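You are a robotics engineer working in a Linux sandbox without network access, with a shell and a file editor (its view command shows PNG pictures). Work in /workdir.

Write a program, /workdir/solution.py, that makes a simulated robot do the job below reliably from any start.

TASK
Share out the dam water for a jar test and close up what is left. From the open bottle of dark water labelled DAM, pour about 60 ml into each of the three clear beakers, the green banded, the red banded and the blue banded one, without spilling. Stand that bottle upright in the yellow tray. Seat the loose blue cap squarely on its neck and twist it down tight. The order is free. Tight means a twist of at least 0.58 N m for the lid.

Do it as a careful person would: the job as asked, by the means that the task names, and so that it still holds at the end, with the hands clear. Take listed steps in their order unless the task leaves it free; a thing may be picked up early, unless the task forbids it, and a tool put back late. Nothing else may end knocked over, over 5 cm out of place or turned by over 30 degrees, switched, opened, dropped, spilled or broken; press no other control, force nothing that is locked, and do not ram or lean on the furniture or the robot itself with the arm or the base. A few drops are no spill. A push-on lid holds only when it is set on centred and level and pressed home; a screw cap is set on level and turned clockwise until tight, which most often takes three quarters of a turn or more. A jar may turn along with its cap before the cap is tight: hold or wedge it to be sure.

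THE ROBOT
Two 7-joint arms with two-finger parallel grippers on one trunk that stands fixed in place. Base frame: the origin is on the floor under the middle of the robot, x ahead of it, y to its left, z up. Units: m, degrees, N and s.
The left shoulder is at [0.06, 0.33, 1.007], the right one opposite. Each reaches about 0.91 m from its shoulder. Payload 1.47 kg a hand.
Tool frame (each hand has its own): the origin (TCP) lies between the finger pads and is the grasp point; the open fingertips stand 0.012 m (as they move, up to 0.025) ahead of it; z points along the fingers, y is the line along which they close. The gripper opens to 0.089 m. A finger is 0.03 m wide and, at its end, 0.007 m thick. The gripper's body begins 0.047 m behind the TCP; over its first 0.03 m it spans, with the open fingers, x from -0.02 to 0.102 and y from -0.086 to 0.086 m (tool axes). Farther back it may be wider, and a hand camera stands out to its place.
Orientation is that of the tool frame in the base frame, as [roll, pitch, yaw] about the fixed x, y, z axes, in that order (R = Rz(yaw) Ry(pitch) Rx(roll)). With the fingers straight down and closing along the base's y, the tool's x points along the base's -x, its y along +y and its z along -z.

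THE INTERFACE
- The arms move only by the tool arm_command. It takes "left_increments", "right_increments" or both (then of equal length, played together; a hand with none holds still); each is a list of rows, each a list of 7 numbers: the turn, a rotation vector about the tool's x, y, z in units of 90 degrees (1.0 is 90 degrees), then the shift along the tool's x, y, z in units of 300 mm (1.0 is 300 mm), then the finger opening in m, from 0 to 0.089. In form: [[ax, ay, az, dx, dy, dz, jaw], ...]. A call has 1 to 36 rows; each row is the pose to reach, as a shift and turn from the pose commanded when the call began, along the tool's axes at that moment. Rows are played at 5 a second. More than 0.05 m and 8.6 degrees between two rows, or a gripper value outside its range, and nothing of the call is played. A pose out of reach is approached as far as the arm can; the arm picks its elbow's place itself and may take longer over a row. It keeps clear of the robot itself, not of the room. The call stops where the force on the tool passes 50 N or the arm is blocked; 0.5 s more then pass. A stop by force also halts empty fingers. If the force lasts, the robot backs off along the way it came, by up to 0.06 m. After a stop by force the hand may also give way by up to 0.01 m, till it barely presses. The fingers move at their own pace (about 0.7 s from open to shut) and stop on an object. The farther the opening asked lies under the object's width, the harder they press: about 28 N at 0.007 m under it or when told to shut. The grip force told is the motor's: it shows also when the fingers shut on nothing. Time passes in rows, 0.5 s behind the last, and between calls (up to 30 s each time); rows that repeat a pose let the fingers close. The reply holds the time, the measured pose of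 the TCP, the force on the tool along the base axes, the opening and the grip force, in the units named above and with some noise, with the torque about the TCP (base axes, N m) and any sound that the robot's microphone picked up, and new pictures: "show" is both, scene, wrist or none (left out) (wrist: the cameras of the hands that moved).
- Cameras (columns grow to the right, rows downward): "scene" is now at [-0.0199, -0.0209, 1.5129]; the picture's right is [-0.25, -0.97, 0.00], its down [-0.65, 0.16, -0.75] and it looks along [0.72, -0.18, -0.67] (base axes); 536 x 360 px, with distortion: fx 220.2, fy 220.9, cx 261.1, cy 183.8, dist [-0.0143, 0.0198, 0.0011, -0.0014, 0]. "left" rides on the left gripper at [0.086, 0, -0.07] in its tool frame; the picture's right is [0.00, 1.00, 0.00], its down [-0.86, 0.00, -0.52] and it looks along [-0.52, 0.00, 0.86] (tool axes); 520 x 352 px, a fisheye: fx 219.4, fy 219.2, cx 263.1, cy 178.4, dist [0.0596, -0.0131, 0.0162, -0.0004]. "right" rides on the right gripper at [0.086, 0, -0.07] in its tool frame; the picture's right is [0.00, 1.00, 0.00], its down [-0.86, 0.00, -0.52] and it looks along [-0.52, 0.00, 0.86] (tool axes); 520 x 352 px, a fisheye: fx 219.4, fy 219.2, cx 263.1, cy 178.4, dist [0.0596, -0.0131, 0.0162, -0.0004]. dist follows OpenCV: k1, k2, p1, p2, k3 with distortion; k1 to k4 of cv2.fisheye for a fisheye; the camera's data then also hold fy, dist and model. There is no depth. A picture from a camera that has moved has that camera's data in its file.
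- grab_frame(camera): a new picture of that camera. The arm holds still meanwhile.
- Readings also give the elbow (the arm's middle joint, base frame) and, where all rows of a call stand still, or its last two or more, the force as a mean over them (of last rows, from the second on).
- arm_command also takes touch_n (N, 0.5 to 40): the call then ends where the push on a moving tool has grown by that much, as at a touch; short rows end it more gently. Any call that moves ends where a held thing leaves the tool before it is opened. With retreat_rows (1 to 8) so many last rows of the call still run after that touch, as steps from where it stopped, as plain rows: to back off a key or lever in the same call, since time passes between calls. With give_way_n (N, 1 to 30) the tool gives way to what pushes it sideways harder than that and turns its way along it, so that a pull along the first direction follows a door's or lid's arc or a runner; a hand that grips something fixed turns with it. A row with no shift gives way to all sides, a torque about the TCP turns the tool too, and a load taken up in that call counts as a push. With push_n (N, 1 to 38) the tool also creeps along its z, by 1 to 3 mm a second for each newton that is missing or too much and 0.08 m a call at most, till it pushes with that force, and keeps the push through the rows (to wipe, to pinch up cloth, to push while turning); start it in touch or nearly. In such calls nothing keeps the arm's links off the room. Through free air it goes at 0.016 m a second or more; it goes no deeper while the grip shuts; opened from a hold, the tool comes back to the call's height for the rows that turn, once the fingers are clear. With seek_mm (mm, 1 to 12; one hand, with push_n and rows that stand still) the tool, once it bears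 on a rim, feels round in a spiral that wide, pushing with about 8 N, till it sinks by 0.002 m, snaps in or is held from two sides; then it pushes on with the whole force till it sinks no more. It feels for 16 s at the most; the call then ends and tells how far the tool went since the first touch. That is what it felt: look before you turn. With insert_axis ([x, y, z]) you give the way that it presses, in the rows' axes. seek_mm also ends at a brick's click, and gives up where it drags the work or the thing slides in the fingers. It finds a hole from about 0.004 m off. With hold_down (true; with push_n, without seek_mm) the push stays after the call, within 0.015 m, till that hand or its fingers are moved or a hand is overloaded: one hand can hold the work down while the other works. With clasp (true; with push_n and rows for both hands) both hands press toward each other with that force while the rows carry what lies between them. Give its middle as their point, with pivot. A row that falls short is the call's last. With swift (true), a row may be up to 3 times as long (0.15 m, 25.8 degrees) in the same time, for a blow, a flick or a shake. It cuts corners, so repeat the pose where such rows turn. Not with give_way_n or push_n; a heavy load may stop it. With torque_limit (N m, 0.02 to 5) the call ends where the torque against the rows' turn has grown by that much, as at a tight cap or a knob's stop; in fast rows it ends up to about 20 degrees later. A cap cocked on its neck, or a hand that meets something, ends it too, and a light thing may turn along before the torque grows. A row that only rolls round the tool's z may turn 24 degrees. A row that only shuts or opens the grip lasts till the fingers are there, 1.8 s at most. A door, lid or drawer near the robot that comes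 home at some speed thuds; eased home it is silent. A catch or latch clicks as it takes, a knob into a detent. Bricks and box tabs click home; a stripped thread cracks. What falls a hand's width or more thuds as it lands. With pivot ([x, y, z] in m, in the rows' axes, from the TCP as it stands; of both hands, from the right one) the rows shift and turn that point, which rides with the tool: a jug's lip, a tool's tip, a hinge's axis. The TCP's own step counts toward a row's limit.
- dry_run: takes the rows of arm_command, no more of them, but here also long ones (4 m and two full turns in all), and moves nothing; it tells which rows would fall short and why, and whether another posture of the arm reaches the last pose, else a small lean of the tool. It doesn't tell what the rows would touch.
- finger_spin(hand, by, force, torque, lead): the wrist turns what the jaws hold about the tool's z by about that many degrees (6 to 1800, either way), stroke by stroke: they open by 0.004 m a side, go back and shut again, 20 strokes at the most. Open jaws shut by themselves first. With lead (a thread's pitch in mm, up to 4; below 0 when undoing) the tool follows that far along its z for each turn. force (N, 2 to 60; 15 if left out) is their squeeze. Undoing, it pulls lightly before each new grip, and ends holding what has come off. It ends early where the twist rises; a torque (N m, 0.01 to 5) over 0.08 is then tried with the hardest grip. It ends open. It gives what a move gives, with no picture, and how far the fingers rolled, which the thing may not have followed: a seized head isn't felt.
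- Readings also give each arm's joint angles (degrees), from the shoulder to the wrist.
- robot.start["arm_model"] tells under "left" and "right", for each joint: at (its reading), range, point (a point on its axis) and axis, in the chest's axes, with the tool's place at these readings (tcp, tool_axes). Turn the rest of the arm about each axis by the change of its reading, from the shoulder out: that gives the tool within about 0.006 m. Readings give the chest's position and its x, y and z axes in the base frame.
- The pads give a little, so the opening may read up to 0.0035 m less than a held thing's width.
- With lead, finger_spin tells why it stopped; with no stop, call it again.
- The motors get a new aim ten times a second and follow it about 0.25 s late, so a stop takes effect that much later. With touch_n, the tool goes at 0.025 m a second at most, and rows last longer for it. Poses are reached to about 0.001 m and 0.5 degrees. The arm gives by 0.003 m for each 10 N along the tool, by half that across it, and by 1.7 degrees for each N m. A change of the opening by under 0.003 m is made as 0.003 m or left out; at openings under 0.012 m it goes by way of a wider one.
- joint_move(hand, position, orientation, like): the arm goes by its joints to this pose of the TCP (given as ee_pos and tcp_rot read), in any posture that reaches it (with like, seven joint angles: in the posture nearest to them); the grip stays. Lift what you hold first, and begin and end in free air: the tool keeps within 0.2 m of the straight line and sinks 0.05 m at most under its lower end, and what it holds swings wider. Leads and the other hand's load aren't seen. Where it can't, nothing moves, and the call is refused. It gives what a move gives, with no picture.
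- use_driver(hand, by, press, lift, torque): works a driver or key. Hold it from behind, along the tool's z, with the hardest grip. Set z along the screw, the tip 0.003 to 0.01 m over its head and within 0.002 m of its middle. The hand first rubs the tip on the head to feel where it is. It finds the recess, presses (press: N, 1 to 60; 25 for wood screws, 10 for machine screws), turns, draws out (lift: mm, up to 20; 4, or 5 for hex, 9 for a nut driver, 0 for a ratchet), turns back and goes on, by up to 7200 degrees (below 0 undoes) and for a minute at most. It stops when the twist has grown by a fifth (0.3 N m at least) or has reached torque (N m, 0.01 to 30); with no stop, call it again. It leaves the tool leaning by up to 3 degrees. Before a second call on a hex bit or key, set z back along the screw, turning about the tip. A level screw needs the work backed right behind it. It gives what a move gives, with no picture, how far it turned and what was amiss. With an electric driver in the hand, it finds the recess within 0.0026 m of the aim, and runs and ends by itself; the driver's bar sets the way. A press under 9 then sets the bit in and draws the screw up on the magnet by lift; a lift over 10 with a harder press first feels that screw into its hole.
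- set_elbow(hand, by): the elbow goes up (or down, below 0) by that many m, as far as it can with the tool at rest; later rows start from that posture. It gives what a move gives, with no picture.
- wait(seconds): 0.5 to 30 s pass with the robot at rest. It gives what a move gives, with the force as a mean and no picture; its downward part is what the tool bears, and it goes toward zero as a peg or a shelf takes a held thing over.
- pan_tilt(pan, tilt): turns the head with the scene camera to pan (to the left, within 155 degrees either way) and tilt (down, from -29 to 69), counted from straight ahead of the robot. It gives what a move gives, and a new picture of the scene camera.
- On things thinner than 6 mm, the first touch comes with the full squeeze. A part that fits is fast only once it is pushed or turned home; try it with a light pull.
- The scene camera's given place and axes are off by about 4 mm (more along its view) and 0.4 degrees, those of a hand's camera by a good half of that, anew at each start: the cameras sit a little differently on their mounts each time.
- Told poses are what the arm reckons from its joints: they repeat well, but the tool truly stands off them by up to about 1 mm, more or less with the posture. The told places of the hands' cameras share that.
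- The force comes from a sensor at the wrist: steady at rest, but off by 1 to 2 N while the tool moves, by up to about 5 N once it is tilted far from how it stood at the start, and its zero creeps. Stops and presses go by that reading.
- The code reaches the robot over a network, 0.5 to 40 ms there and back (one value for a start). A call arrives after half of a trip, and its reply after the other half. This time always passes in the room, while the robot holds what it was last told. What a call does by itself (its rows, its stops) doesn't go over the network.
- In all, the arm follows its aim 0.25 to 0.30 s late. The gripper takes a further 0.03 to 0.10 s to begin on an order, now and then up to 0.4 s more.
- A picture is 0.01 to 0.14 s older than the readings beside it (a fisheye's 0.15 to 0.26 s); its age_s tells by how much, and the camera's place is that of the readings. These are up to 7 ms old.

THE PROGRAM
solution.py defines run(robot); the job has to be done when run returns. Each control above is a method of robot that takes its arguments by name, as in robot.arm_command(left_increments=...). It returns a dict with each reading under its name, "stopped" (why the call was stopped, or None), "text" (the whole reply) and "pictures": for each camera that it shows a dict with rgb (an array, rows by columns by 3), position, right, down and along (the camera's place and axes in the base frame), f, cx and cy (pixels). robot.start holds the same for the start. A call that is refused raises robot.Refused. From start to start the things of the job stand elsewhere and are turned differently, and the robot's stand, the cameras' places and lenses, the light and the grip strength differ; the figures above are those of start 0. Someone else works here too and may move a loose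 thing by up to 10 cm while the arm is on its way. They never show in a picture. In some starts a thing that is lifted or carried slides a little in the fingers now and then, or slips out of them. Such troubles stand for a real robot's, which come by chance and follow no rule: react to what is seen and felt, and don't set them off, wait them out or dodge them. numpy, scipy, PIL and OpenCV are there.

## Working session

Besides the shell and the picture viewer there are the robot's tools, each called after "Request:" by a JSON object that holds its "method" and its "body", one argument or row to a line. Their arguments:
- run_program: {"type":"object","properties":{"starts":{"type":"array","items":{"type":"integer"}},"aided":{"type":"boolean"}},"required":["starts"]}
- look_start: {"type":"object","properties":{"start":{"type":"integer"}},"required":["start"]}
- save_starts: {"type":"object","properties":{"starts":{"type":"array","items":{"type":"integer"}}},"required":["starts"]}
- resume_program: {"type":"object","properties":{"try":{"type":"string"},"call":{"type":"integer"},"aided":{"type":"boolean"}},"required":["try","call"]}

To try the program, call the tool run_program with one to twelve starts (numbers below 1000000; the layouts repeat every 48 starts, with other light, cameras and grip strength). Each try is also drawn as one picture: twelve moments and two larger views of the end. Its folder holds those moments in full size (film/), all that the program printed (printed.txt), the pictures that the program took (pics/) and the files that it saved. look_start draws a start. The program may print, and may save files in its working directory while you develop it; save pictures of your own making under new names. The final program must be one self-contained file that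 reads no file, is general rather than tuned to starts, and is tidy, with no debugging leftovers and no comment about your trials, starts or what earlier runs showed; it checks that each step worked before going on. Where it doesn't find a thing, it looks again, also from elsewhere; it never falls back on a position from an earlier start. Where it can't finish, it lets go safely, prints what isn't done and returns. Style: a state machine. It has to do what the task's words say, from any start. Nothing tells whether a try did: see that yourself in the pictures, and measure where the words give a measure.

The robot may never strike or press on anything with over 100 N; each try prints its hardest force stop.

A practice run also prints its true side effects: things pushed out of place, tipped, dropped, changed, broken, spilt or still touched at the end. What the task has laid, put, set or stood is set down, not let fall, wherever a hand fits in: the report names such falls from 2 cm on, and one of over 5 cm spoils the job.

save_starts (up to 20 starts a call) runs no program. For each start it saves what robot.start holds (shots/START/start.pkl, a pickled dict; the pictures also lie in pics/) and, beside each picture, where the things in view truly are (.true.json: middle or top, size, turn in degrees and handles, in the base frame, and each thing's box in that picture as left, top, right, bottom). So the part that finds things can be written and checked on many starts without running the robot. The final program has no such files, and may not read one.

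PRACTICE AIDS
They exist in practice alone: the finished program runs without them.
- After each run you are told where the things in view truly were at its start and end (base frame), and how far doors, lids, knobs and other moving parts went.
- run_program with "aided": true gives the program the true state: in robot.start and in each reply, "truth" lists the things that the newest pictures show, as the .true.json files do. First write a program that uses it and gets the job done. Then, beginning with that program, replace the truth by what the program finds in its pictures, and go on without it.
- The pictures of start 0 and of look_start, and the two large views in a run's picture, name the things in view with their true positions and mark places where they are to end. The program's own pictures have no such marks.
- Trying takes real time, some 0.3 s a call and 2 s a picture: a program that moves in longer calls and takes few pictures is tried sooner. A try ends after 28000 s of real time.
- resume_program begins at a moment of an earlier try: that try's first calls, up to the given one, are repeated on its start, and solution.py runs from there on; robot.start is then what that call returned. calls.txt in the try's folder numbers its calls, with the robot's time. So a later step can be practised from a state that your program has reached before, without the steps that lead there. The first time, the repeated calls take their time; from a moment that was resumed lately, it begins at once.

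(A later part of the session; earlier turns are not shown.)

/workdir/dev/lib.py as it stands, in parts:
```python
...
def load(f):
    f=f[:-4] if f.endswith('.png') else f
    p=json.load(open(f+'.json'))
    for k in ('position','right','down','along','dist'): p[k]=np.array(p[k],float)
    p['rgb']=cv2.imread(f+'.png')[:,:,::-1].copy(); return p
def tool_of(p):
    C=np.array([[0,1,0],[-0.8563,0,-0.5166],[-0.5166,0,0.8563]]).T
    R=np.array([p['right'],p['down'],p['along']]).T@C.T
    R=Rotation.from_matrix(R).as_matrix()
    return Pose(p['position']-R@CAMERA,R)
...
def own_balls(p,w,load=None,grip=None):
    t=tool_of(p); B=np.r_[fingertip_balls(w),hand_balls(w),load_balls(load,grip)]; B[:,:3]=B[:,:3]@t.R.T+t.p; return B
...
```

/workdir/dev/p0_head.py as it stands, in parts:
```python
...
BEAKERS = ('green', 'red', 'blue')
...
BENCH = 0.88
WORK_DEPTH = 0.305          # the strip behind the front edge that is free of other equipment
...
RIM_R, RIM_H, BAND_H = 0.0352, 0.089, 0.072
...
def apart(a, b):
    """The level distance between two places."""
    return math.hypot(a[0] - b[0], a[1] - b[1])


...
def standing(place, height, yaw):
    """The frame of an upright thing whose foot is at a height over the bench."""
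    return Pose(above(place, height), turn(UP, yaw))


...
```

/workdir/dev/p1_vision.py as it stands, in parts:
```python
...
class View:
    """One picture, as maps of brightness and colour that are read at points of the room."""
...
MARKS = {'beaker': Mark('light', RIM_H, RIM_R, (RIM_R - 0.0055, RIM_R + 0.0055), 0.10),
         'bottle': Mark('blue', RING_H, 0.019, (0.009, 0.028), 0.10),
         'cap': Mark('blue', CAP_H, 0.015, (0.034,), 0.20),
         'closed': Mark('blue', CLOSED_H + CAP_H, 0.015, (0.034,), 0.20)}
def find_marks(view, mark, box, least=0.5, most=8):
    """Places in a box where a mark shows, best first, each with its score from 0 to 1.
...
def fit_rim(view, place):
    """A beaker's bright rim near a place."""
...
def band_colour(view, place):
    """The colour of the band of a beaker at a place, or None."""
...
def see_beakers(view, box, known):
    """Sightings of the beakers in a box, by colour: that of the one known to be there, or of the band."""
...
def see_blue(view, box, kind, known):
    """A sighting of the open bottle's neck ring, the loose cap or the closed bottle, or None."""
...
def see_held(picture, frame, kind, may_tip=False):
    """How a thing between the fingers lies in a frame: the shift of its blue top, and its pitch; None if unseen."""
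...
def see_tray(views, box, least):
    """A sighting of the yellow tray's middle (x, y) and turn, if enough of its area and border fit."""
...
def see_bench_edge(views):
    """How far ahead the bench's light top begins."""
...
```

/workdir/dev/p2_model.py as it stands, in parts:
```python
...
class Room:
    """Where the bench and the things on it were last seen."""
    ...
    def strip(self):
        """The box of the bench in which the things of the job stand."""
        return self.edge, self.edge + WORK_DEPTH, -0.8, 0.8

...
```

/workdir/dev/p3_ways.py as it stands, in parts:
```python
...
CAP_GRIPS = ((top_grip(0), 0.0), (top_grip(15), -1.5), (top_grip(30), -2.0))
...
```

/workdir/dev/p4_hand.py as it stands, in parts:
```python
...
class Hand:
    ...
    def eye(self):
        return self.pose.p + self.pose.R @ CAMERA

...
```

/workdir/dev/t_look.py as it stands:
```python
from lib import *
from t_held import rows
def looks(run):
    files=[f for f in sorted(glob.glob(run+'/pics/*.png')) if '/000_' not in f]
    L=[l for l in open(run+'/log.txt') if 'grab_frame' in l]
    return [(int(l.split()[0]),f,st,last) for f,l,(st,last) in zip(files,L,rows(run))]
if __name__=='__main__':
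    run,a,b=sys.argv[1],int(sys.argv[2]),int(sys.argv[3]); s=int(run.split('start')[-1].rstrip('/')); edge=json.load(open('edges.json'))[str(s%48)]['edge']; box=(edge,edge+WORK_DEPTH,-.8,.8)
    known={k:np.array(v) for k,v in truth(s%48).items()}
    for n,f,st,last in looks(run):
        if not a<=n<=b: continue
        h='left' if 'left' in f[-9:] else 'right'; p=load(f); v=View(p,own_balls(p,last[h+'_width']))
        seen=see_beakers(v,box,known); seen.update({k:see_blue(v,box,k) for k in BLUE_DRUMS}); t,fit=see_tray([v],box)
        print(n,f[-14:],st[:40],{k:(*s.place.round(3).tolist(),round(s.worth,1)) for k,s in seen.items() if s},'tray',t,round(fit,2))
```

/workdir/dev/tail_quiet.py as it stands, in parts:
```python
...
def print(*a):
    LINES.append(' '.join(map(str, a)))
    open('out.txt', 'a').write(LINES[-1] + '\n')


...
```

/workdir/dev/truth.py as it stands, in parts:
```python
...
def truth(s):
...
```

View /workdir/runs/026_start2051/film.png

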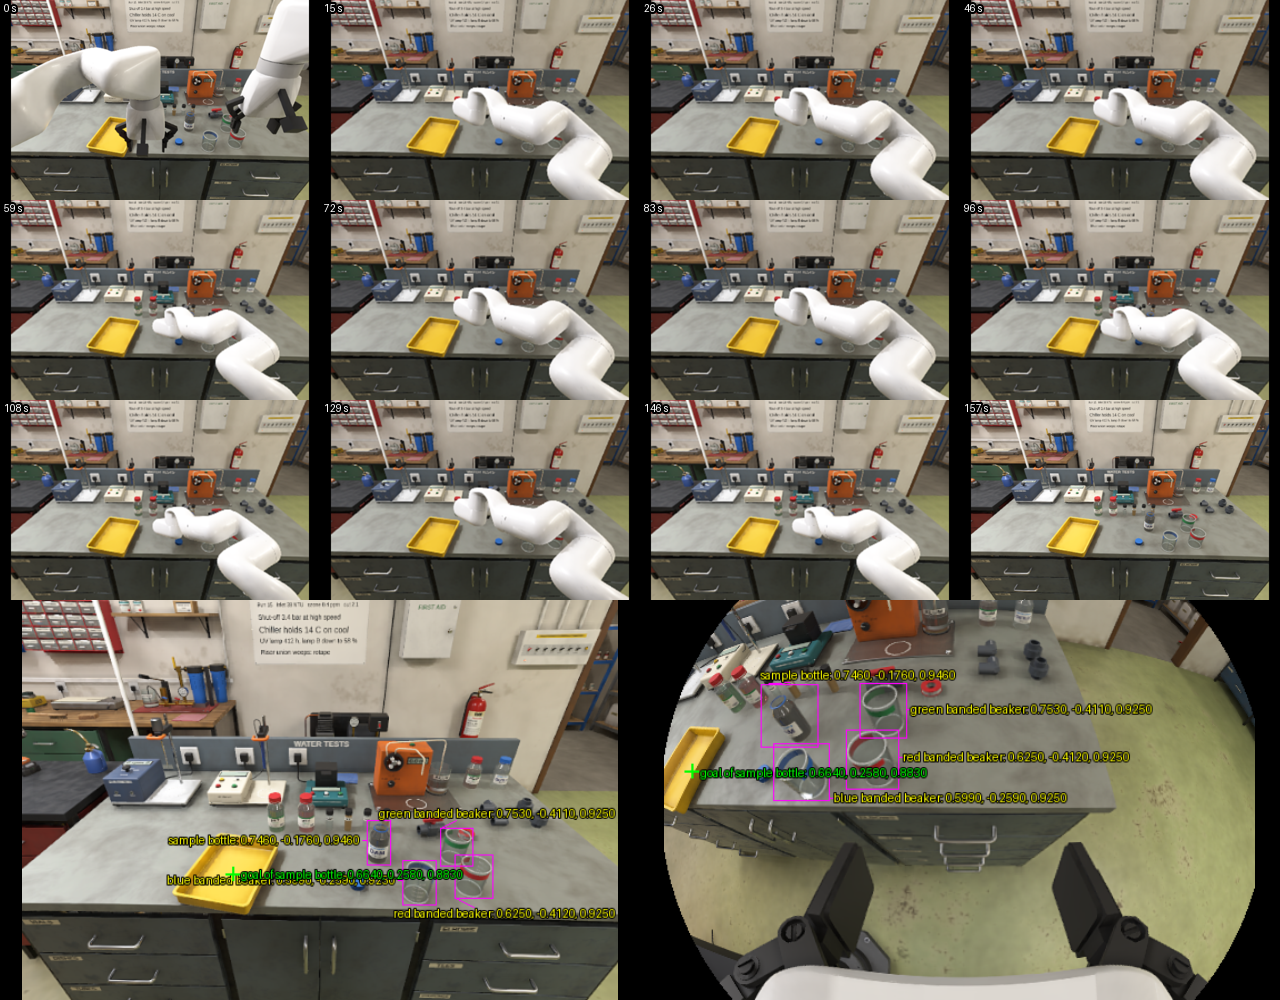

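```bash
cd /workdir; cp solution.py dev/clean_v2.py; cut -c1-170 runs/026_start2051/calls.txt | head -50; ls runs/026_start2051/pics | grep png | head -30; cat mont.py
```

```text
1 3.8 s joint_move
2 7.5 s joint_move
3 7.5 s grab_frame
4 7.6 s grab_frame
5 12.1 s joint_move
6 14.6 s joint_move
7 14.6 s grab_frame
8 15.0 s dry_run
9 15.9 s arm_command
10 16.0 s grab_frame
11 18.0 s arm_command
12 18.1 s grab_frame
13 20.1 s arm_command
14 20.1 s grab_frame
15 22.9 s arm_command
16 24.7 s joint_move
17 24.7 s grab_frame
18 25.1 s dry_run
19 26.1 s arm_command
20 26.1 s grab_frame
21 28.1 s arm_command
22 28.1 s grab_frame
23 30.4 s arm_command
24 30.4 s grab_frame
25 33.1 s arm_command
26 34.2 s grab_frame
27 34.5 s dry_run
28 35.5 s arm_command
29 35.5 s grab_frame
30 37.5 s arm_command
31 37.5 s grab_frame
32 39.6 s arm_command
33 39.6 s grab_frame
34 42.4 s arm_command
35 44.2 s joint_move
36 44.2 s grab_frame
37 44.6 s dry_run
38 45.6 s arm_command
39 45.6 s grab_frame
40 47.6 s arm_command
41 47.6 s grab_frame
42 49.7 s arm_command
43 49.7 s grab_frame
44 52.4 s arm_command
45 53.5 s grab_frame
46 53.8 s dry_run
47 54.7 s arm_command
48 54.7 s grab_frame
49 56.8 s arm_command
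50 56.8 s grab_frame
000_left.png
000_right.png
000_scene.png
004_right.png
005_left.png
009_right.png
012_right.png
014_right.png
017_right.png
020_right.png
024_right.png
026_right.png
028_right.png
031_right.png
034_right.png
036_right.png
039_right.png
042_right.png
046_right.png
048_right.png
050_right.png
053_right.png
056_right.png
058_right.png
061_right.png
064_right.png
068_right.png
070_right.png
072_right.png
076_right.png
import sys,cv2,numpy as np
def mont(files,out,cols=3,scale=1.0):
    ims=[cv2.imread(f) for f in files]
    ims=[cv2.resize(i,None,fx=scale,fy=scale,interpolation=cv2.INTER_CUBIC) for i in ims]
    h=max(i.shape[0] for i in ims); w=max(i.shape[1] for i in ims)
    rows=(len(ims)+cols-1)//cols
    M=np.zeros((rows*h,cols*w,3),np.uint8)
    for k,i in enumerate(ims):
        M[k//cols*h:k//cols*h+i.shape[0],k%cols*w:k%cols*w+i.shape[1]]=i
    cv2.imwrite(out,M)
if __name__=='__main__':
    mont(sys.argv[4:],sys.argv[1],int(sys.argv[2]),float(sys.argv[3]))
```

```bash
cd /workdir; R=runs/026_start2051/pics; python3 mont.py /tmp/m.png 2 1.3 $R/012_right.png $R/014_right.png $R/017_right.png $R/028_right.png
cd dev; cat > t_2051.py <<'EOF'
from lib import *
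T=truth(2051%48); print(T)
room=Room(); room.edge=None
F=sorted(f for f in glob.glob('../runs/026_start2051/pics/*.png') if '/000_' not in f)
P=[load(f) for f in F]
V=[View(p,own_balls(p,.0887)) for p in P[:14]]
room.edge=see_bench_edge(V[:2]); print(room.edge)
for f,v in zip(F,V):
    seen={}
    def note(n,s):
        if s: seen[n]=s; room.note(n,s)
    for c,s in see_beakers(v,room.strip(),room.places).items(): note(c,s)
    note('bottle',see_blue(v,room.strip(),'bottle',room.places))
    note('cap',see_blue(v,room.strip(),'cap',room.places))
    note('tray',see_tray([v],room.strip(),.62))
    t=tool_of(v.pic)
    yaw=math.degrees(math.atan2(t.R[1,2],t.R[0,2]))
    lie=see_held(v.pic,standing(T['bottle'],0,yaw),'bottle')
    print(f[-13:],t.p,'changes',room.changes,{n:(np.round((s.place[:2]-T[n][:2])*1000).tolist(),round(s.worth,1)) for n,s in seen.items()},lie)
EOF
python3 t_2051.py
```

```text
{'bottle': [0.746, -0.176], 'green': [0.753, -0.411], 'red': [0.625, -0.412], 'blue': [0.599, -0.259], 'tray': [0.664, 0.258, 169.0]}
0.552Traceback (most recent call last):
  File "/workdir/dev/t_2051.py", line 19, in <module>
    print(f[-13:],t.p,'changes',room.changes,{n:(np.round((s.place[:2]-T[n][:2])*1000).tolist(),round(s.worth,1)) for n,s in seen.items()},lie)
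                                                                       ~^^^
KeyError: 'cap'
```

View /tmp/m.png

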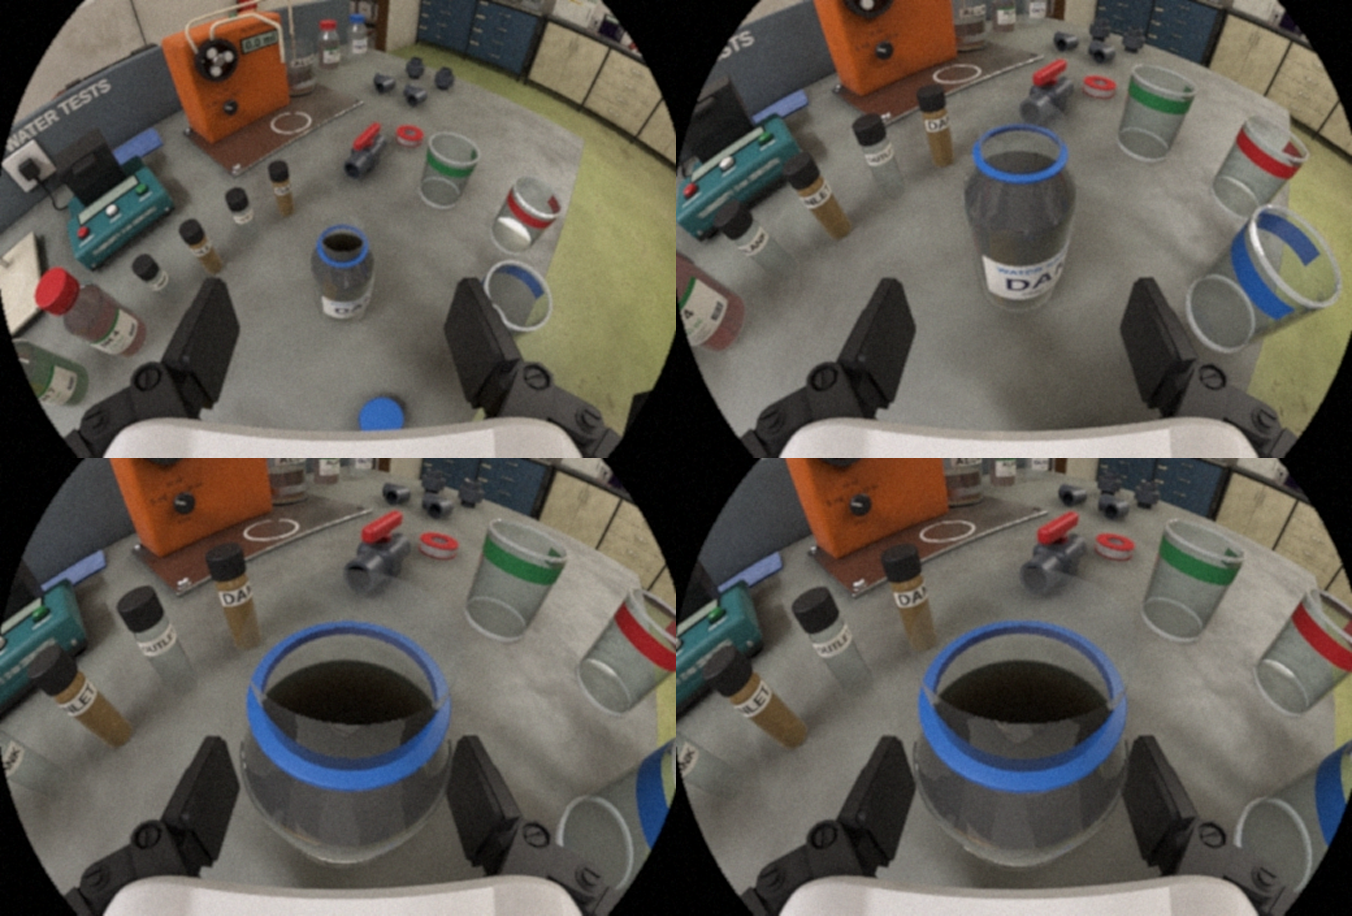

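```bash
cd /workdir/dev; sed -i "s/T=truth(2051%48); print(T)/T=truth(2051%48); T['cap']=[0.63,-0.104]/" t_2051.py; python3 t_2051.py
```

```text
0.552
004_right.png [ 0.4704 -0.2801  1.1796] changes 0 {'red': ([3.0, 0.0], np.float64(2.6)), 'green': ([5.0, 0.0], np.float64(2.1)), 'blue': ([3.0, 3.0], np.float64(2.6)), 'bottle': ([8.0, 5.0], np.float64(1.4)), 'cap': ([6.0, 9.0], np.float64(1.7)), 'tray': ([8.0, 17.0], np.float64(1.0))} Lie(shift=array([-0.0156, -0.0039,  0.0239]), pitch=np.float64(-0.0014629018067962676))
/005_left.png [0.4704 0.2814 1.1798] changes 1 {'blue': ([1.0, -5.0], np.float64(0.9)), 'green': ([3.0, -5.0], np.float64(0.3)), 'bottle': ([3.0, -4.0], np.float64(0.8)), 'cap': ([1.0, -3.0], np.float64(1.7)), 'tray': ([3.0, -3.0], np.float64(1.6))} Lie(shift=array([-0.0266,  0.042 ,  0.0295]), pitch=np.float64(-0.0008589979870435591))
009_right.png [ 0.6838 -0.0953  1.0903] changes 1 {'blue': ([-0.0, -2.0], np.float64(2.8)), 'green': ([4.0, -4.0], np.float64(1.4)), 'bottle': ([3.0, -1.0], np.float64(4.1)), 'cap': ([1.0, 2.0], np.float64(2.0))} Lie(shift=array([-0.0019,  0.0022,  0.0072]), pitch=np.float64(0.0022206430625308915))
012_right.png [ 0.6794 -0.1016  1.0899] changes 1 {'blue': ([-1.0, -1.0], np.float64(2.6)), 'green': ([3.0, -3.0], np.float64(1.5)), 'bottle': ([3.0, -1.0], np.float64(4.0)), 'cap': ([1.0, 3.0], np.float64(1.9))} Lie(shift=array([-0.0018,  0.002 ,  0.007 ]), pitch=np.float64(0.003822249661316585))
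014_right.png [ 0.6998 -0.123   0.971 ] changes 1 {'blue': ([-3.0, -5.0], np.float64(1.9)), 'bottle': ([4.0, -3.0], np.float64(6.3))} Lie(shift=array([0.0011, 0.001 , 0.003 ]), pitch=np.float64(0.004787825073538669))
017_right.png [ 0.7455 -0.1729  0.9423] changes 2 {'blue': ([164.0, 64.0], np.float64(3.7))} Lie(shift=array([-0.0002,  0.0004,  0.0049]), pitch=np.float64(0.0018289743785987475))
020_right.png [ 0.68   -0.1021  1.0898] changes 3 {'blue': ([-0.0, -0.0], np.float64(2.3)), 'green': ([3.0, -1.0], np.float64(1.6)), 'bottle': ([3.0, 0.0], np.float64(3.9)), 'cap': ([0.0, 3.0], np.float64(1.7))} Lie(shift=array([-0.0022,  0.0024,  0.0062]), pitch=np.float64(0.0029304386043621277))
024_right.png [ 0.6815 -0.1038  1.0896] changes 3 {'blue': ([-1.0, -1.0], np.float64(2.3)), 'green': ([3.0, -2.0], np.float64(1.6)), 'bottle': ([3.0, 0.0], np.float64(4.1))} Lie(shift=array([-0.0022,  0.0024,  0.0065]), pitch=np.float64(0.0030013490809525285))
026_right.png [ 0.6998 -0.1219  0.9723] changes 3 {'blue': ([-4.0, -6.0], np.float64(1.7)), 'bottle': ([5.0, -3.0], np.float64(5.8))} Lie(shift=array([0.0008, 0.0011, 0.0036]), pitch=np.float64(0.004351439392517475))
028_right.png [ 0.7458 -0.1732  0.9411] changes 4 {'blue': ([164.0, 64.0], np.float64(4.0))} Lie(shift=array([-0.0009,  0.0007,  0.0048]), pitch=np.float64(0.001997572647581862))
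031_right.png [ 0.6807 -0.1037  1.0906] changes 5 {'blue': ([-1.0, -1.0], np.float64(2.1)), 'green': ([3.0, -3.0], np.float64(1.5)), 'bottle': ([3.0, -1.0], np.float64(4.1)), 'cap': ([0.0, 3.0], np.float64(1.6))} Lie(shift=array([-0.0019,  0.002 ,  0.0068]), pitch=np.float64(0.0026098853649957785))
034_right.png [ 0.6796 -0.1006  1.0894] changes 5 {'blue': ([-1.0, -1.0], np.float64(2.6)), 'green': ([3.0, -3.0], np.float64(1.5)), 'bottle': ([3.0, -1.0], np.float64(4.1)), 'cap': ([0.0, 3.0], np.float64(1.9))} Lie(shift=array([-0.0019,  0.002 ,  0.0066]), pitch=np.float64(0.003327108483538916))
036_right.png [ 0.6993 -0.123   0.9715] changes 5 {'bottle': ([5.0, -4.0], np.float64(5.7))} Lie(shift=array([0.0008, 0.0008, 0.0039]), pitch=np.float64(0.005012551890446218))
039_right.png [ 0.7461 -0.1734  0.9422] changes 6 {'blue': ([165.0, 63.0], np.float64(3.9))} Lie(shift=array([0.0003, 0.0005, 0.0055]), pitch=np.float64(0.001556661803716071))
```

```bash
cd /workdir/dev; cat t_false.py; cat truth.py; cat ../runs/025_start2032/printed.txt | tail -22; cut -c1-100 ../runs/025_start2032/calls.txt | sed -n 115,175p | awk '{printf "%s:%s ", $1,$4}'; echo; ls ../runs/025_start2032/pics | grep png | tr '\n' ' '
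```

```text
"""all logged looks: sightings far from where things can have been"""
from lib import *
from t_look import looks
for run in sys.argv[1:]:
    s=int(run.split('start')[-1].rstrip('/')); E=json.load(open('edges.json'))[str(s%48)]; edge=E['edge']; box=(edge,edge+WORK_DEPTH,-.8,.8)
    known={k:np.array(v) for k,v in truth(s%48).items()}; known['cap']=np.array(E['cap']); LK=looks(run)
    spots=[known['bottle']]; L=open(run+'/log.txt').read().split('\n'); closed=10**9
    for a,b in zip(L,L[1:]):
        if 'let_go<put_down' in a: d=eval(b); spots+=[np.array(d[h+'_ee_pos'][:2]) for h in('left','right')]
        if 'let_go<seat_cap' in a: closed=min(closed,int(a.split()[0]))
    err={}
    for n,f,st,last in LK:
        if 'view' not in st or 'fill' in st: continue
        h='left' if 'left' in f[-9:] else 'right'; p=load(f); w=last[h+'_width']; v=View(p,own_balls(p,w,'cap' if w<.05 else 'bottle' if w<.06 else None,CAP_GRIPS[0][0] if w<.05 else CARRY_GRIPS[0][0]))
        seen=see_beakers(v,box,known); seen['tray']=see_tray([v],box,.62)
        if not .05<w<.06: seen['bottle']=see_blue(v,box,'closed' if n>closed else 'bottle',known)
        if n<closed and min(last['left_width'],last['right_width'])>.05: seen['cap']=see_blue(v,box,'cap',known)
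        for k,x in seen.items():
            if not x: continue
            e=min(apart(x.place,q) for q in (spots if k=='bottle' else [known[k]])); err.setdefault(k,[]).append(e)
            if e>(.025 if k=='tray' else .012): print('  ',n,f[-14:],st[13:50],k,x.place.round(3),'off %.0f worth %.1f'%(e*1e3,x.worth))
    print(run[-12:],{k:(len(e),round(np.median(e)*1e3,1)) for k,e in err.items()},flush=True)
import json
CAP={1:(.63,-.059),2:(.63,.144),3:(.68,.032),4:(.63,.019),5:(.63,.291),6:(.629,.07),7:(.68,-.006),8:(.63,.084),9:(.68,-.105),10:(.68,-.046),11:(.63,.175),12:(.63,-.023)}
def truth(s):
    s%=48; T={}
    for c in ['scene','left','right']:
        for t in json.load(open(f'/workdir/shots/{s}/pics/000_{c}.true.json'))['things']:
            n=t['name']; p=t.get('centre',t.get('top'))
            if n=='sample bottle': T['bottle']=p[:2]
            elif n.endswith('beaker'): T[n.split()[0]]=p[:2]
            elif n=='yellow fittings tray': T['tray']=p[:2]+[t['yaw']]
            elif n=='lid' and p[2]<0.9: T['cap']=p[:2]
    if s in CAP: T['cap']=list(CAP[s])
    return T
pour
  the red beaker has 0 ml
  the red beaker has 58 ml
pour
  the green beaker has 32 ml
  the green beaker has 58 ml
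pour
  the blue beaker has 36 ml
  the blue beaker has 58 ml
pour
set_down
take_cap
steady_bottle
seat_cap
seat_cap
tighten
  the cap bears a twist of 0.73 N m
leave_bottle
take_bottle
stand_in_tray
survey
Done.
115:arm_command 116:grab_frame 117:arm_command 118:dry_run 119:arm_command 120:grab_frame 121:arm_command 122:grab_frame 123:arm_command 124:arm_command 125:arm_command 126:arm_command 127:grab_frame 128:arm_command 129:arm_command 130:dry_run 131:arm_command 132:grab_frame 133:arm_command 134:grab_frame 135:arm_command 136:arm_command 137:finger_spin 138:finger_spin 139:arm_command 140:arm_command 141:arm_command 142:arm_command 143:arm_command 144:arm_command 145:arm_command 146:arm_command 147:arm_command 148:arm_command 149:arm_command 150:arm_command 151:joint_move 152:arm_command 153:arm_command 154:arm_command 155:joint_move 156:joint_move 157:grab_frame 158:dry_run 159:arm_command 160:arm_command 161:grab_frame 162:arm_command 163:grab_frame 164:arm_command 165:grab_frame 166:arm_command 167:grab_frame 168:arm_command 169:grab_frame 170:dry_run 171:arm_command 172:grab_frame 173:arm_command 174:grab_frame 175:arm_command 
000_left.png 000_right.png 000_scene.png 004_right.png 005_left.png 009_left.png 012_left.png 014_left.png 017_left.png 019_left.png 021_left.png 028_left.png 031_left.png 039_left.png 046_left.png 054_left.png 057_left.png 065_left.png 073_left.png 079_left.png 082_left.png 090_left.png 097_left.png 103_left.png 110_left.png 112_left.png 117_left.png 119_left.png 124_left.png 129_right.png 132_right.png 134_right.png 136_right.png 141_left.png 145_left.png 147_left.png 153_left.png 159_left.png 161_left.png 188_left.png 192_left.png 194_left.png 196_left.png 198_left.png 200_left.png 204_left.png 206_left.png 211_left.png 215_right.png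 216_left.png 
```

```bash
cd /workdir/dev; cat > t_audit.py <<'EOF'
"""every picture of clean runs: beaker sightings far from the truth, and near misses under looser limits"""
from lib import *
for run in sys.argv[1:]:
    s=int(run.split('start')[-1].rstrip('/')); E=json.load(open('edges.json'))[str(s%48)]; edge=E['edge']; box=(edge,edge+WORK_DEPTH,-.8,.8)
    T={k:np.array(v) for k,v in truth(s%48).items()}
    for f in sorted(glob.glob(run+'/pics/*.png')):
        if '/000_' in f: continue
        p=load(f); v=View(p,own_balls(p,.06))
        for place,score in find_marks(v,MARKS['beaker'],box,least=0.3):
            rim=fit_rim(v,place)
            if min(apart(rim.centre,T[c]) for c in BEAKERS)<.02: continue
            col=band_colour(v,rim.centre)
            if col and rim.support>.3 and abs(rim.radius-RIM_R)<.005:
                ok=score>.4 and rim.support>.45 and abs(rim.radius-RIM_R)<.003
                print('PASS' if ok else 'near',s,f[-13:-4],col,rim.centre[:2].round(3),'score %.2f sup %.2f r %.1f eye h %.3f'%(score,rim.support,rim.radius*1e3,v.eye[2]-BENCH),flush=True)
EOF
(python3 t_audit.py ../runs/025_start* > /tmp/a1.txt 2>&1 & python3 t_audit.py ../runs/026_start* > /tmp/a2.txt 2>&1; wait); cat /tmp/a1.txt /tmp/a2.txt | grep -v " 2051 "; grep -c " 2051 " /tmp/a2.txt
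```

```text
near 2024 057_right blue [0.77 0.07] score 0.32 sup 0.30 r 36.5 eye h 0.196
PASS 2024 109_right green [ 0.763 -0.117] score 0.65 sup 1.00 r 36.9 eye h 0.316
near 2026 /210_left blue [0.816 0.287] score 0.31 sup 0.40 r 32.4 eye h 0.315
near 2030 /082_left blue [0.771 0.217] score 0.32 sup 0.31 r 34.7 eye h 0.181
near 2035 /200_left blue [0.637 0.299] score 0.31 sup 0.79 r 35.2 eye h 0.197
near 2039 031_right blue [ 0.657 -0.116] score 0.34 sup 0.30 r 34.2 eye h 0.258
near 2039 066_right blue [ 0.774 -0.092] score 0.34 sup 0.38 r 33.2 eye h 0.183
near 2042 093_right blue [ 0.789 -0.086] score 0.33 sup 0.31 r 34.3 eye h 0.178
near 2045 /124_left blue [0.564 0.322] score 0.33 sup 0.36 r 31.3 eye h 0.171
near 2047 /109_left blue [ 0.604 -0.075] score 0.32 sup 0.31 r 34.8 eye h 0.174
near 2056 031_right blue [ 0.811 -0.147] score 0.32 sup 0.39 r 36.2 eye h 0.237
near 2058 /153_left blue [0.599 0.12 ] score 0.36 sup 0.34 r 36.7 eye h 0.271
near 2060 073_right blue [ 0.821 -0.104] score 0.32 sup 0.30 r 36.1 eye h 0.182
near 2063 /046_left red [ 0.732 -0.268] score 0.30 sup 0.30 r 34.0 eye h 0.188
9
```

```bash
cd /workdir; R=runs/025_start2032/pics; python3 mont.py /tmp/m.png 2 1.3 $R/136_right.png $R/141_left.png $R/145_left.png $R/147_left.png; cd dev; cat > t_2032.py <<'EOF'
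from lib import *
s=2032; E=json.load(open('edges.json'))[str(s%48)]; edge=E['edge']; box=(edge,edge+WORK_DEPTH,-.8,.8); T={k:np.array(v) for k,v in truth(s%48).items()}
print(T)
for n in ('124_left','129_right','132_right','134_right','136_right','141_left','145_left','147_left'):
    p=load('../runs/025_start2032/pics/'+n); v=View(p,own_balls(p,*((.04,'cap',CAP_GRIPS[0][0]) if 'left' in n else (.0887,))))
    seen=see_beakers(v,box,T); seen['bottle']=see_blue(v,box,'bottle',T); seen['tray']=see_tray([v],box,.62)
    print(n,tool_of(p).p,{k:(x.place.round(4).tolist(),round(float(x.worth),1)) for k,x in seen.items() if x})
EOF
python3 t_2032.py; sed -n 100,124p ../runs/025_start2032/calls.txt
```

```text
{'bottle': array([0.644, 0.095]), 'green': array([0.767, 0.148]), 'red': array([ 0.595, -0.202]), 'blue': array([ 0.661, -0.08 ]), 'tray': array([ 0.644,  0.57 , 80.   ])}
124_left [0.6282 0.1879 0.9055] {}
129_right [0.5364 0.0068 1.0897] {'green': ([0.7739, 0.1442], 1.3), 'bottle': ([0.6029, 0.0879], 3.4), 'tray': ([0.655, 0.58, 80.0], 1.1)}
132_right [0.5178 0.0252 1.0904] {'green': ([0.7713, 0.1459], 1.3), 'blue': ([0.6624, -0.082], 1.1), 'bottle': ([0.6005, 0.089], 3.5), 'tray': ([0.65, 0.58, 80.0], 1.1)}
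134_right [0.5431 0.0437 0.9574] {'blue': ([0.6627, -0.0849], 1.7), 'bottle': ([0.6026, 0.0858], 2.7), 'tray': ([0.66, 0.58, 76.0], 1.1)}
136_right [0.6011 0.0853 0.9283] {'bottle': ([0.6029, 0.085], 8.4), 'tray': ([0.66, 0.575, 76.0], 1.2)}
141_left [0.5783 0.0947 1.0803] {'blue': ([0.6589, -0.0802], 1.3), 'bottle': ([0.5976, 0.0906], 6.0), 'tray': ([0.635, 0.575, 80.0], 1.2)}
145_left [0.5741 0.1002 1.0796] {'bottle': ([0.5977, 0.0907], 6.1), 'tray': ([0.635, 0.575, 80.0], 1.2)}
147_left [0.6079 0.1137 1.0806] {'green': ([0.7696, 0.1483], 2.9), 'bottle': ([0.5996, 0.0887], 6.0)}
100 163.1 s arm_command
101 163.1 s grab_frame
102 163.3 s dry_run
103 169.2 s arm_command
104 174.3 s joint_move
105 174.3 s grab_frame
106 174.7 s dry_run
107 176.0 s arm_command
108 176.0 s grab_frame
109 178.0 s arm_command
110 178.1 s grab_frame
111 180.3 s arm_command
112 180.4 s grab_frame
113 182.2 s arm_command
114 182.4 s dry_run
115 186.3 s arm_command
116 186.4 s grab_frame
117 187.8 s arm_command
118 187.9 s dry_run
119 189.4 s arm_command
120 189.5 s grab_frame
121 193.3 s arm_command
122 193.3 s grab_frame
123 195.0 s arm_command
124 196.5 s arm_command
```

View /tmp/m.png

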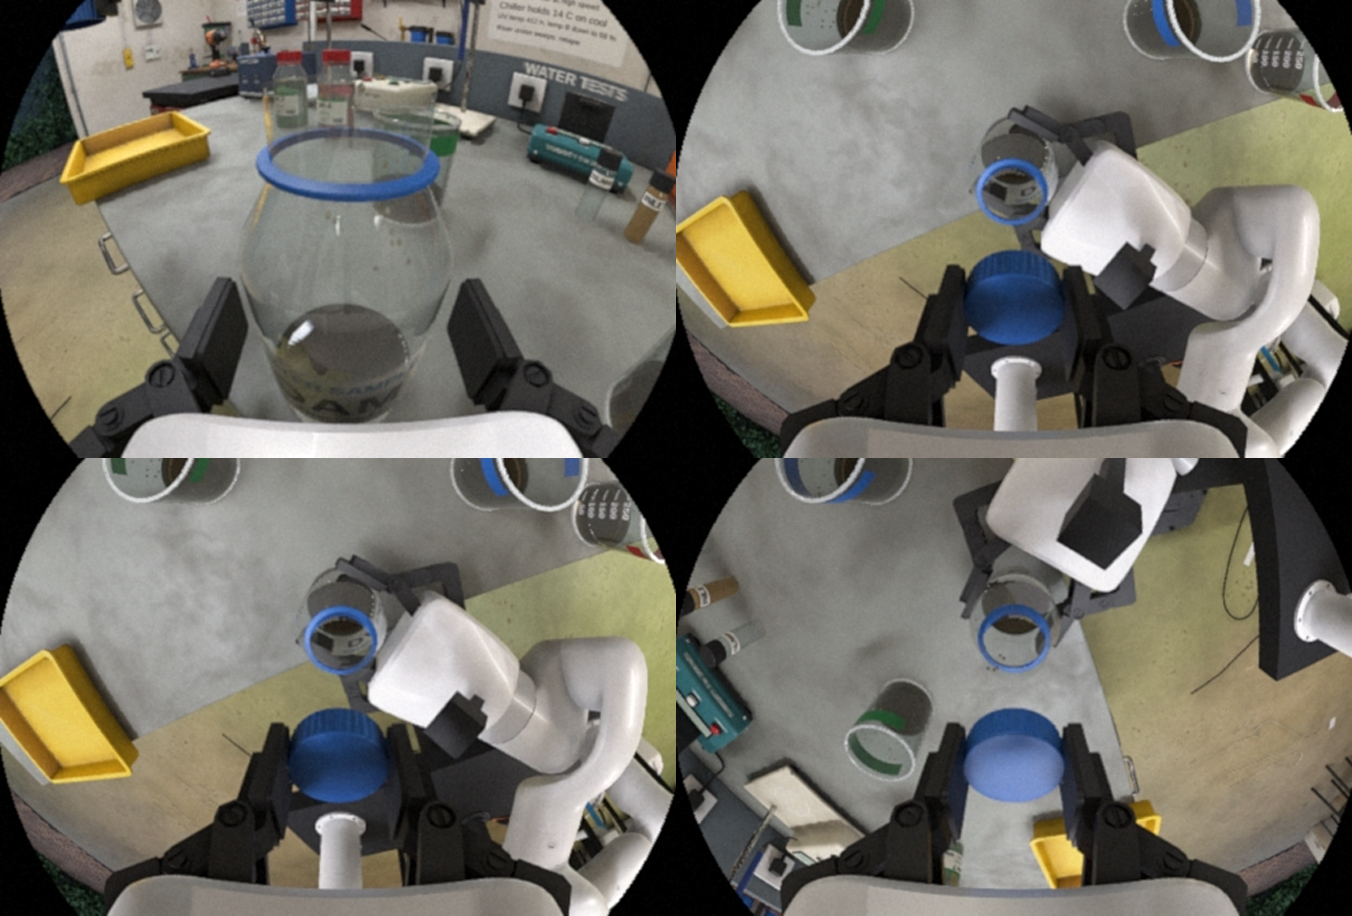

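```bash
cd /workdir; R=runs/025_start2024/pics; ls $R | grep png | tr '\n' ' '; cat runs/025_start2024/printed.txt | tr '\n' ';'; echo; cd dev; cat > t_x.py <<'EOF'
from lib import *
s=2024; E=json.load(open('edges.json'))[str(s%48)]; edge=E['edge']; box=(edge,edge+WORK_DEPTH,-.8,.8); T={k:np.array(v) for k,v in truth(s%48).items()}
print(T)
for f in sorted(glob.glob('../runs/025_start2024/pics/*.png'))[3:]:
    p=load(f); v=View(p,own_balls(p,.06)); seen=see_beakers(v,box,T)
    print(f[-13:],{k:(((x.place-T[k])*1e3).round(0).tolist(),round(float(x.worth),1)) for k,x in seen.items() if x})
EOF
python3 t_x.py; cd ..; python3 mont.py /tmp/m.png 2 1.3 $R/109_right.png $R/004_right.png
```

```text
000_left.png 000_right.png 000_scene.png 004_right.png 005_left.png 009_right.png 012_right.png 014_right.png 017_right.png 019_right.png 021_right.png 028_right.png 031_right.png 039_right.png 046_right.png 054_right.png 057_right.png 065_right.png 073_right.png 079_right.png 082_right.png 090_right.png 097_right.png 103_right.png 109_right.png 113_left.png 117_left.png 120_left.png 124_left.png 129_right.png 132_right.png 134_right.png 137_right.png 141_left.png 144_left.png 149_left.png 155_left.png 157_left.png 182_left.png 187_left.png 189_left.png 191_left.png 193_left.png 195_left.png 198_left.png 204_left.png 207_right.png 208_left.png survey;take_bottle;pour;  the red beaker has 12 ml;  the red beaker has 60 ml;pour;  the green beaker has 45 ml;  the green beaker has 57 ml;pour;  the blue beaker has 41 ml;  the blue beaker has 57 ml;pour;set_down;take_cap;steady_bottle;seat_cap;tighten;  the cap bears a twist of 0.71 N m;leave_bottle;take_bottle;stand_in_tray;survey;Done.;
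{'bottle': array([0.747, 0.117]), 'green': array([ 0.75 , -0.101]), 'red': array([ 0.624, -0.328]), 'blue': array([ 0.629, -0.057]), 'tray': array([ 0.693,  0.38 , 81.   ]), 'cap': array([0.63 , 0.084])}
004_right.png {'green': ([8.0, 1.0], 1.9), 'red': ([5.0, -6.0], 2.4), 'blue': ([4.0, 2.0], 1.9)}
/005_left.png {'blue': ([4.0, -1.0], 2.0), 'green': ([4.0, -1.0], 1.7), 'red': ([4.0, -1.0], 0.3)}
009_right.png {'green': ([2.0, -14.0], 2.0), 'blue': ([-3.0, -12.0], 1.8)}
012_right.png {'green': ([2.0, -14.0], 1.8), 'blue': ([-3.0, -12.0], 2.0)}
014_right.png {}
017_right.png {}
019_right.png {}
021_right.png {'green': ([-2.0, -15.0], 1.6)}
028_right.png {'red': ([2.0, -0.0], 2.3)}
031_right.png {'red': ([2.0, -1.0], 2.8)}
039_right.png {}
046_right.png {}
054_right.png {'green': ([-3.0, -7.0], 2.2)}
057_right.png {'green': ([-3.0, -7.0], 3.8)}
065_right.png {'green': ([-3.0, -7.0], 4.8)}
073_right.png {'green': ([-3.0, -7.0], 4.4)}
079_right.png {'green': ([5.0, -8.0], 3.1), 'blue': ([-0.0, -7.0], 2.8)}
082_right.png {'blue': ([1.0, -8.0], 5.4)}
090_right.png {'blue': ([-1.0, -8.0], 5.4)}
097_right.png {'blue': ([-1.0, -8.0], 5.1)}
103_right.png {}
109_right.png {'blue': ([7.0, -14.0], 2.5), 'green': ([13.0, -16.0], 1.5)}
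/113_left.png {'green': ([-3.0, 2.0], 2.2), 'blue': ([-2.0, 1.0], 3.5)}
/117_left.png {}
/120_left.png {}
/124_left.png {}
129_right.png {}
132_right.png {}
134_right.png {}
137_right.png {}
/141_left.png {}
/144_left.png {'green': ([0.0, 7.0], 2.1)}
/149_left.png {}
/155_left.png {'blue': ([2.0, 6.0], 2.4)}
/157_left.png {'blue': ([2.0, 2.0], 3.0)}
/182_left.png {'green': ([5.0, 1.0], 1.4)}
/187_left.png {'green': ([4.0, 2.0], 1.6)}
/189_left.png {}
/191_left.png {}
/193_left.png {}
/195_left.png {}
/198_left.png {}
/204_left.png {}
207_right.png {'green': ([8.0, 1.0], 2.0), 'blue': ([4.0, 2.0], 1.9), 'red': ([5.0, -6.0], 2.1)}
/208_left.png {'blue': ([5.0, -1.0], 2.0), 'green': ([5.0, -1.0], 1.6)}
```

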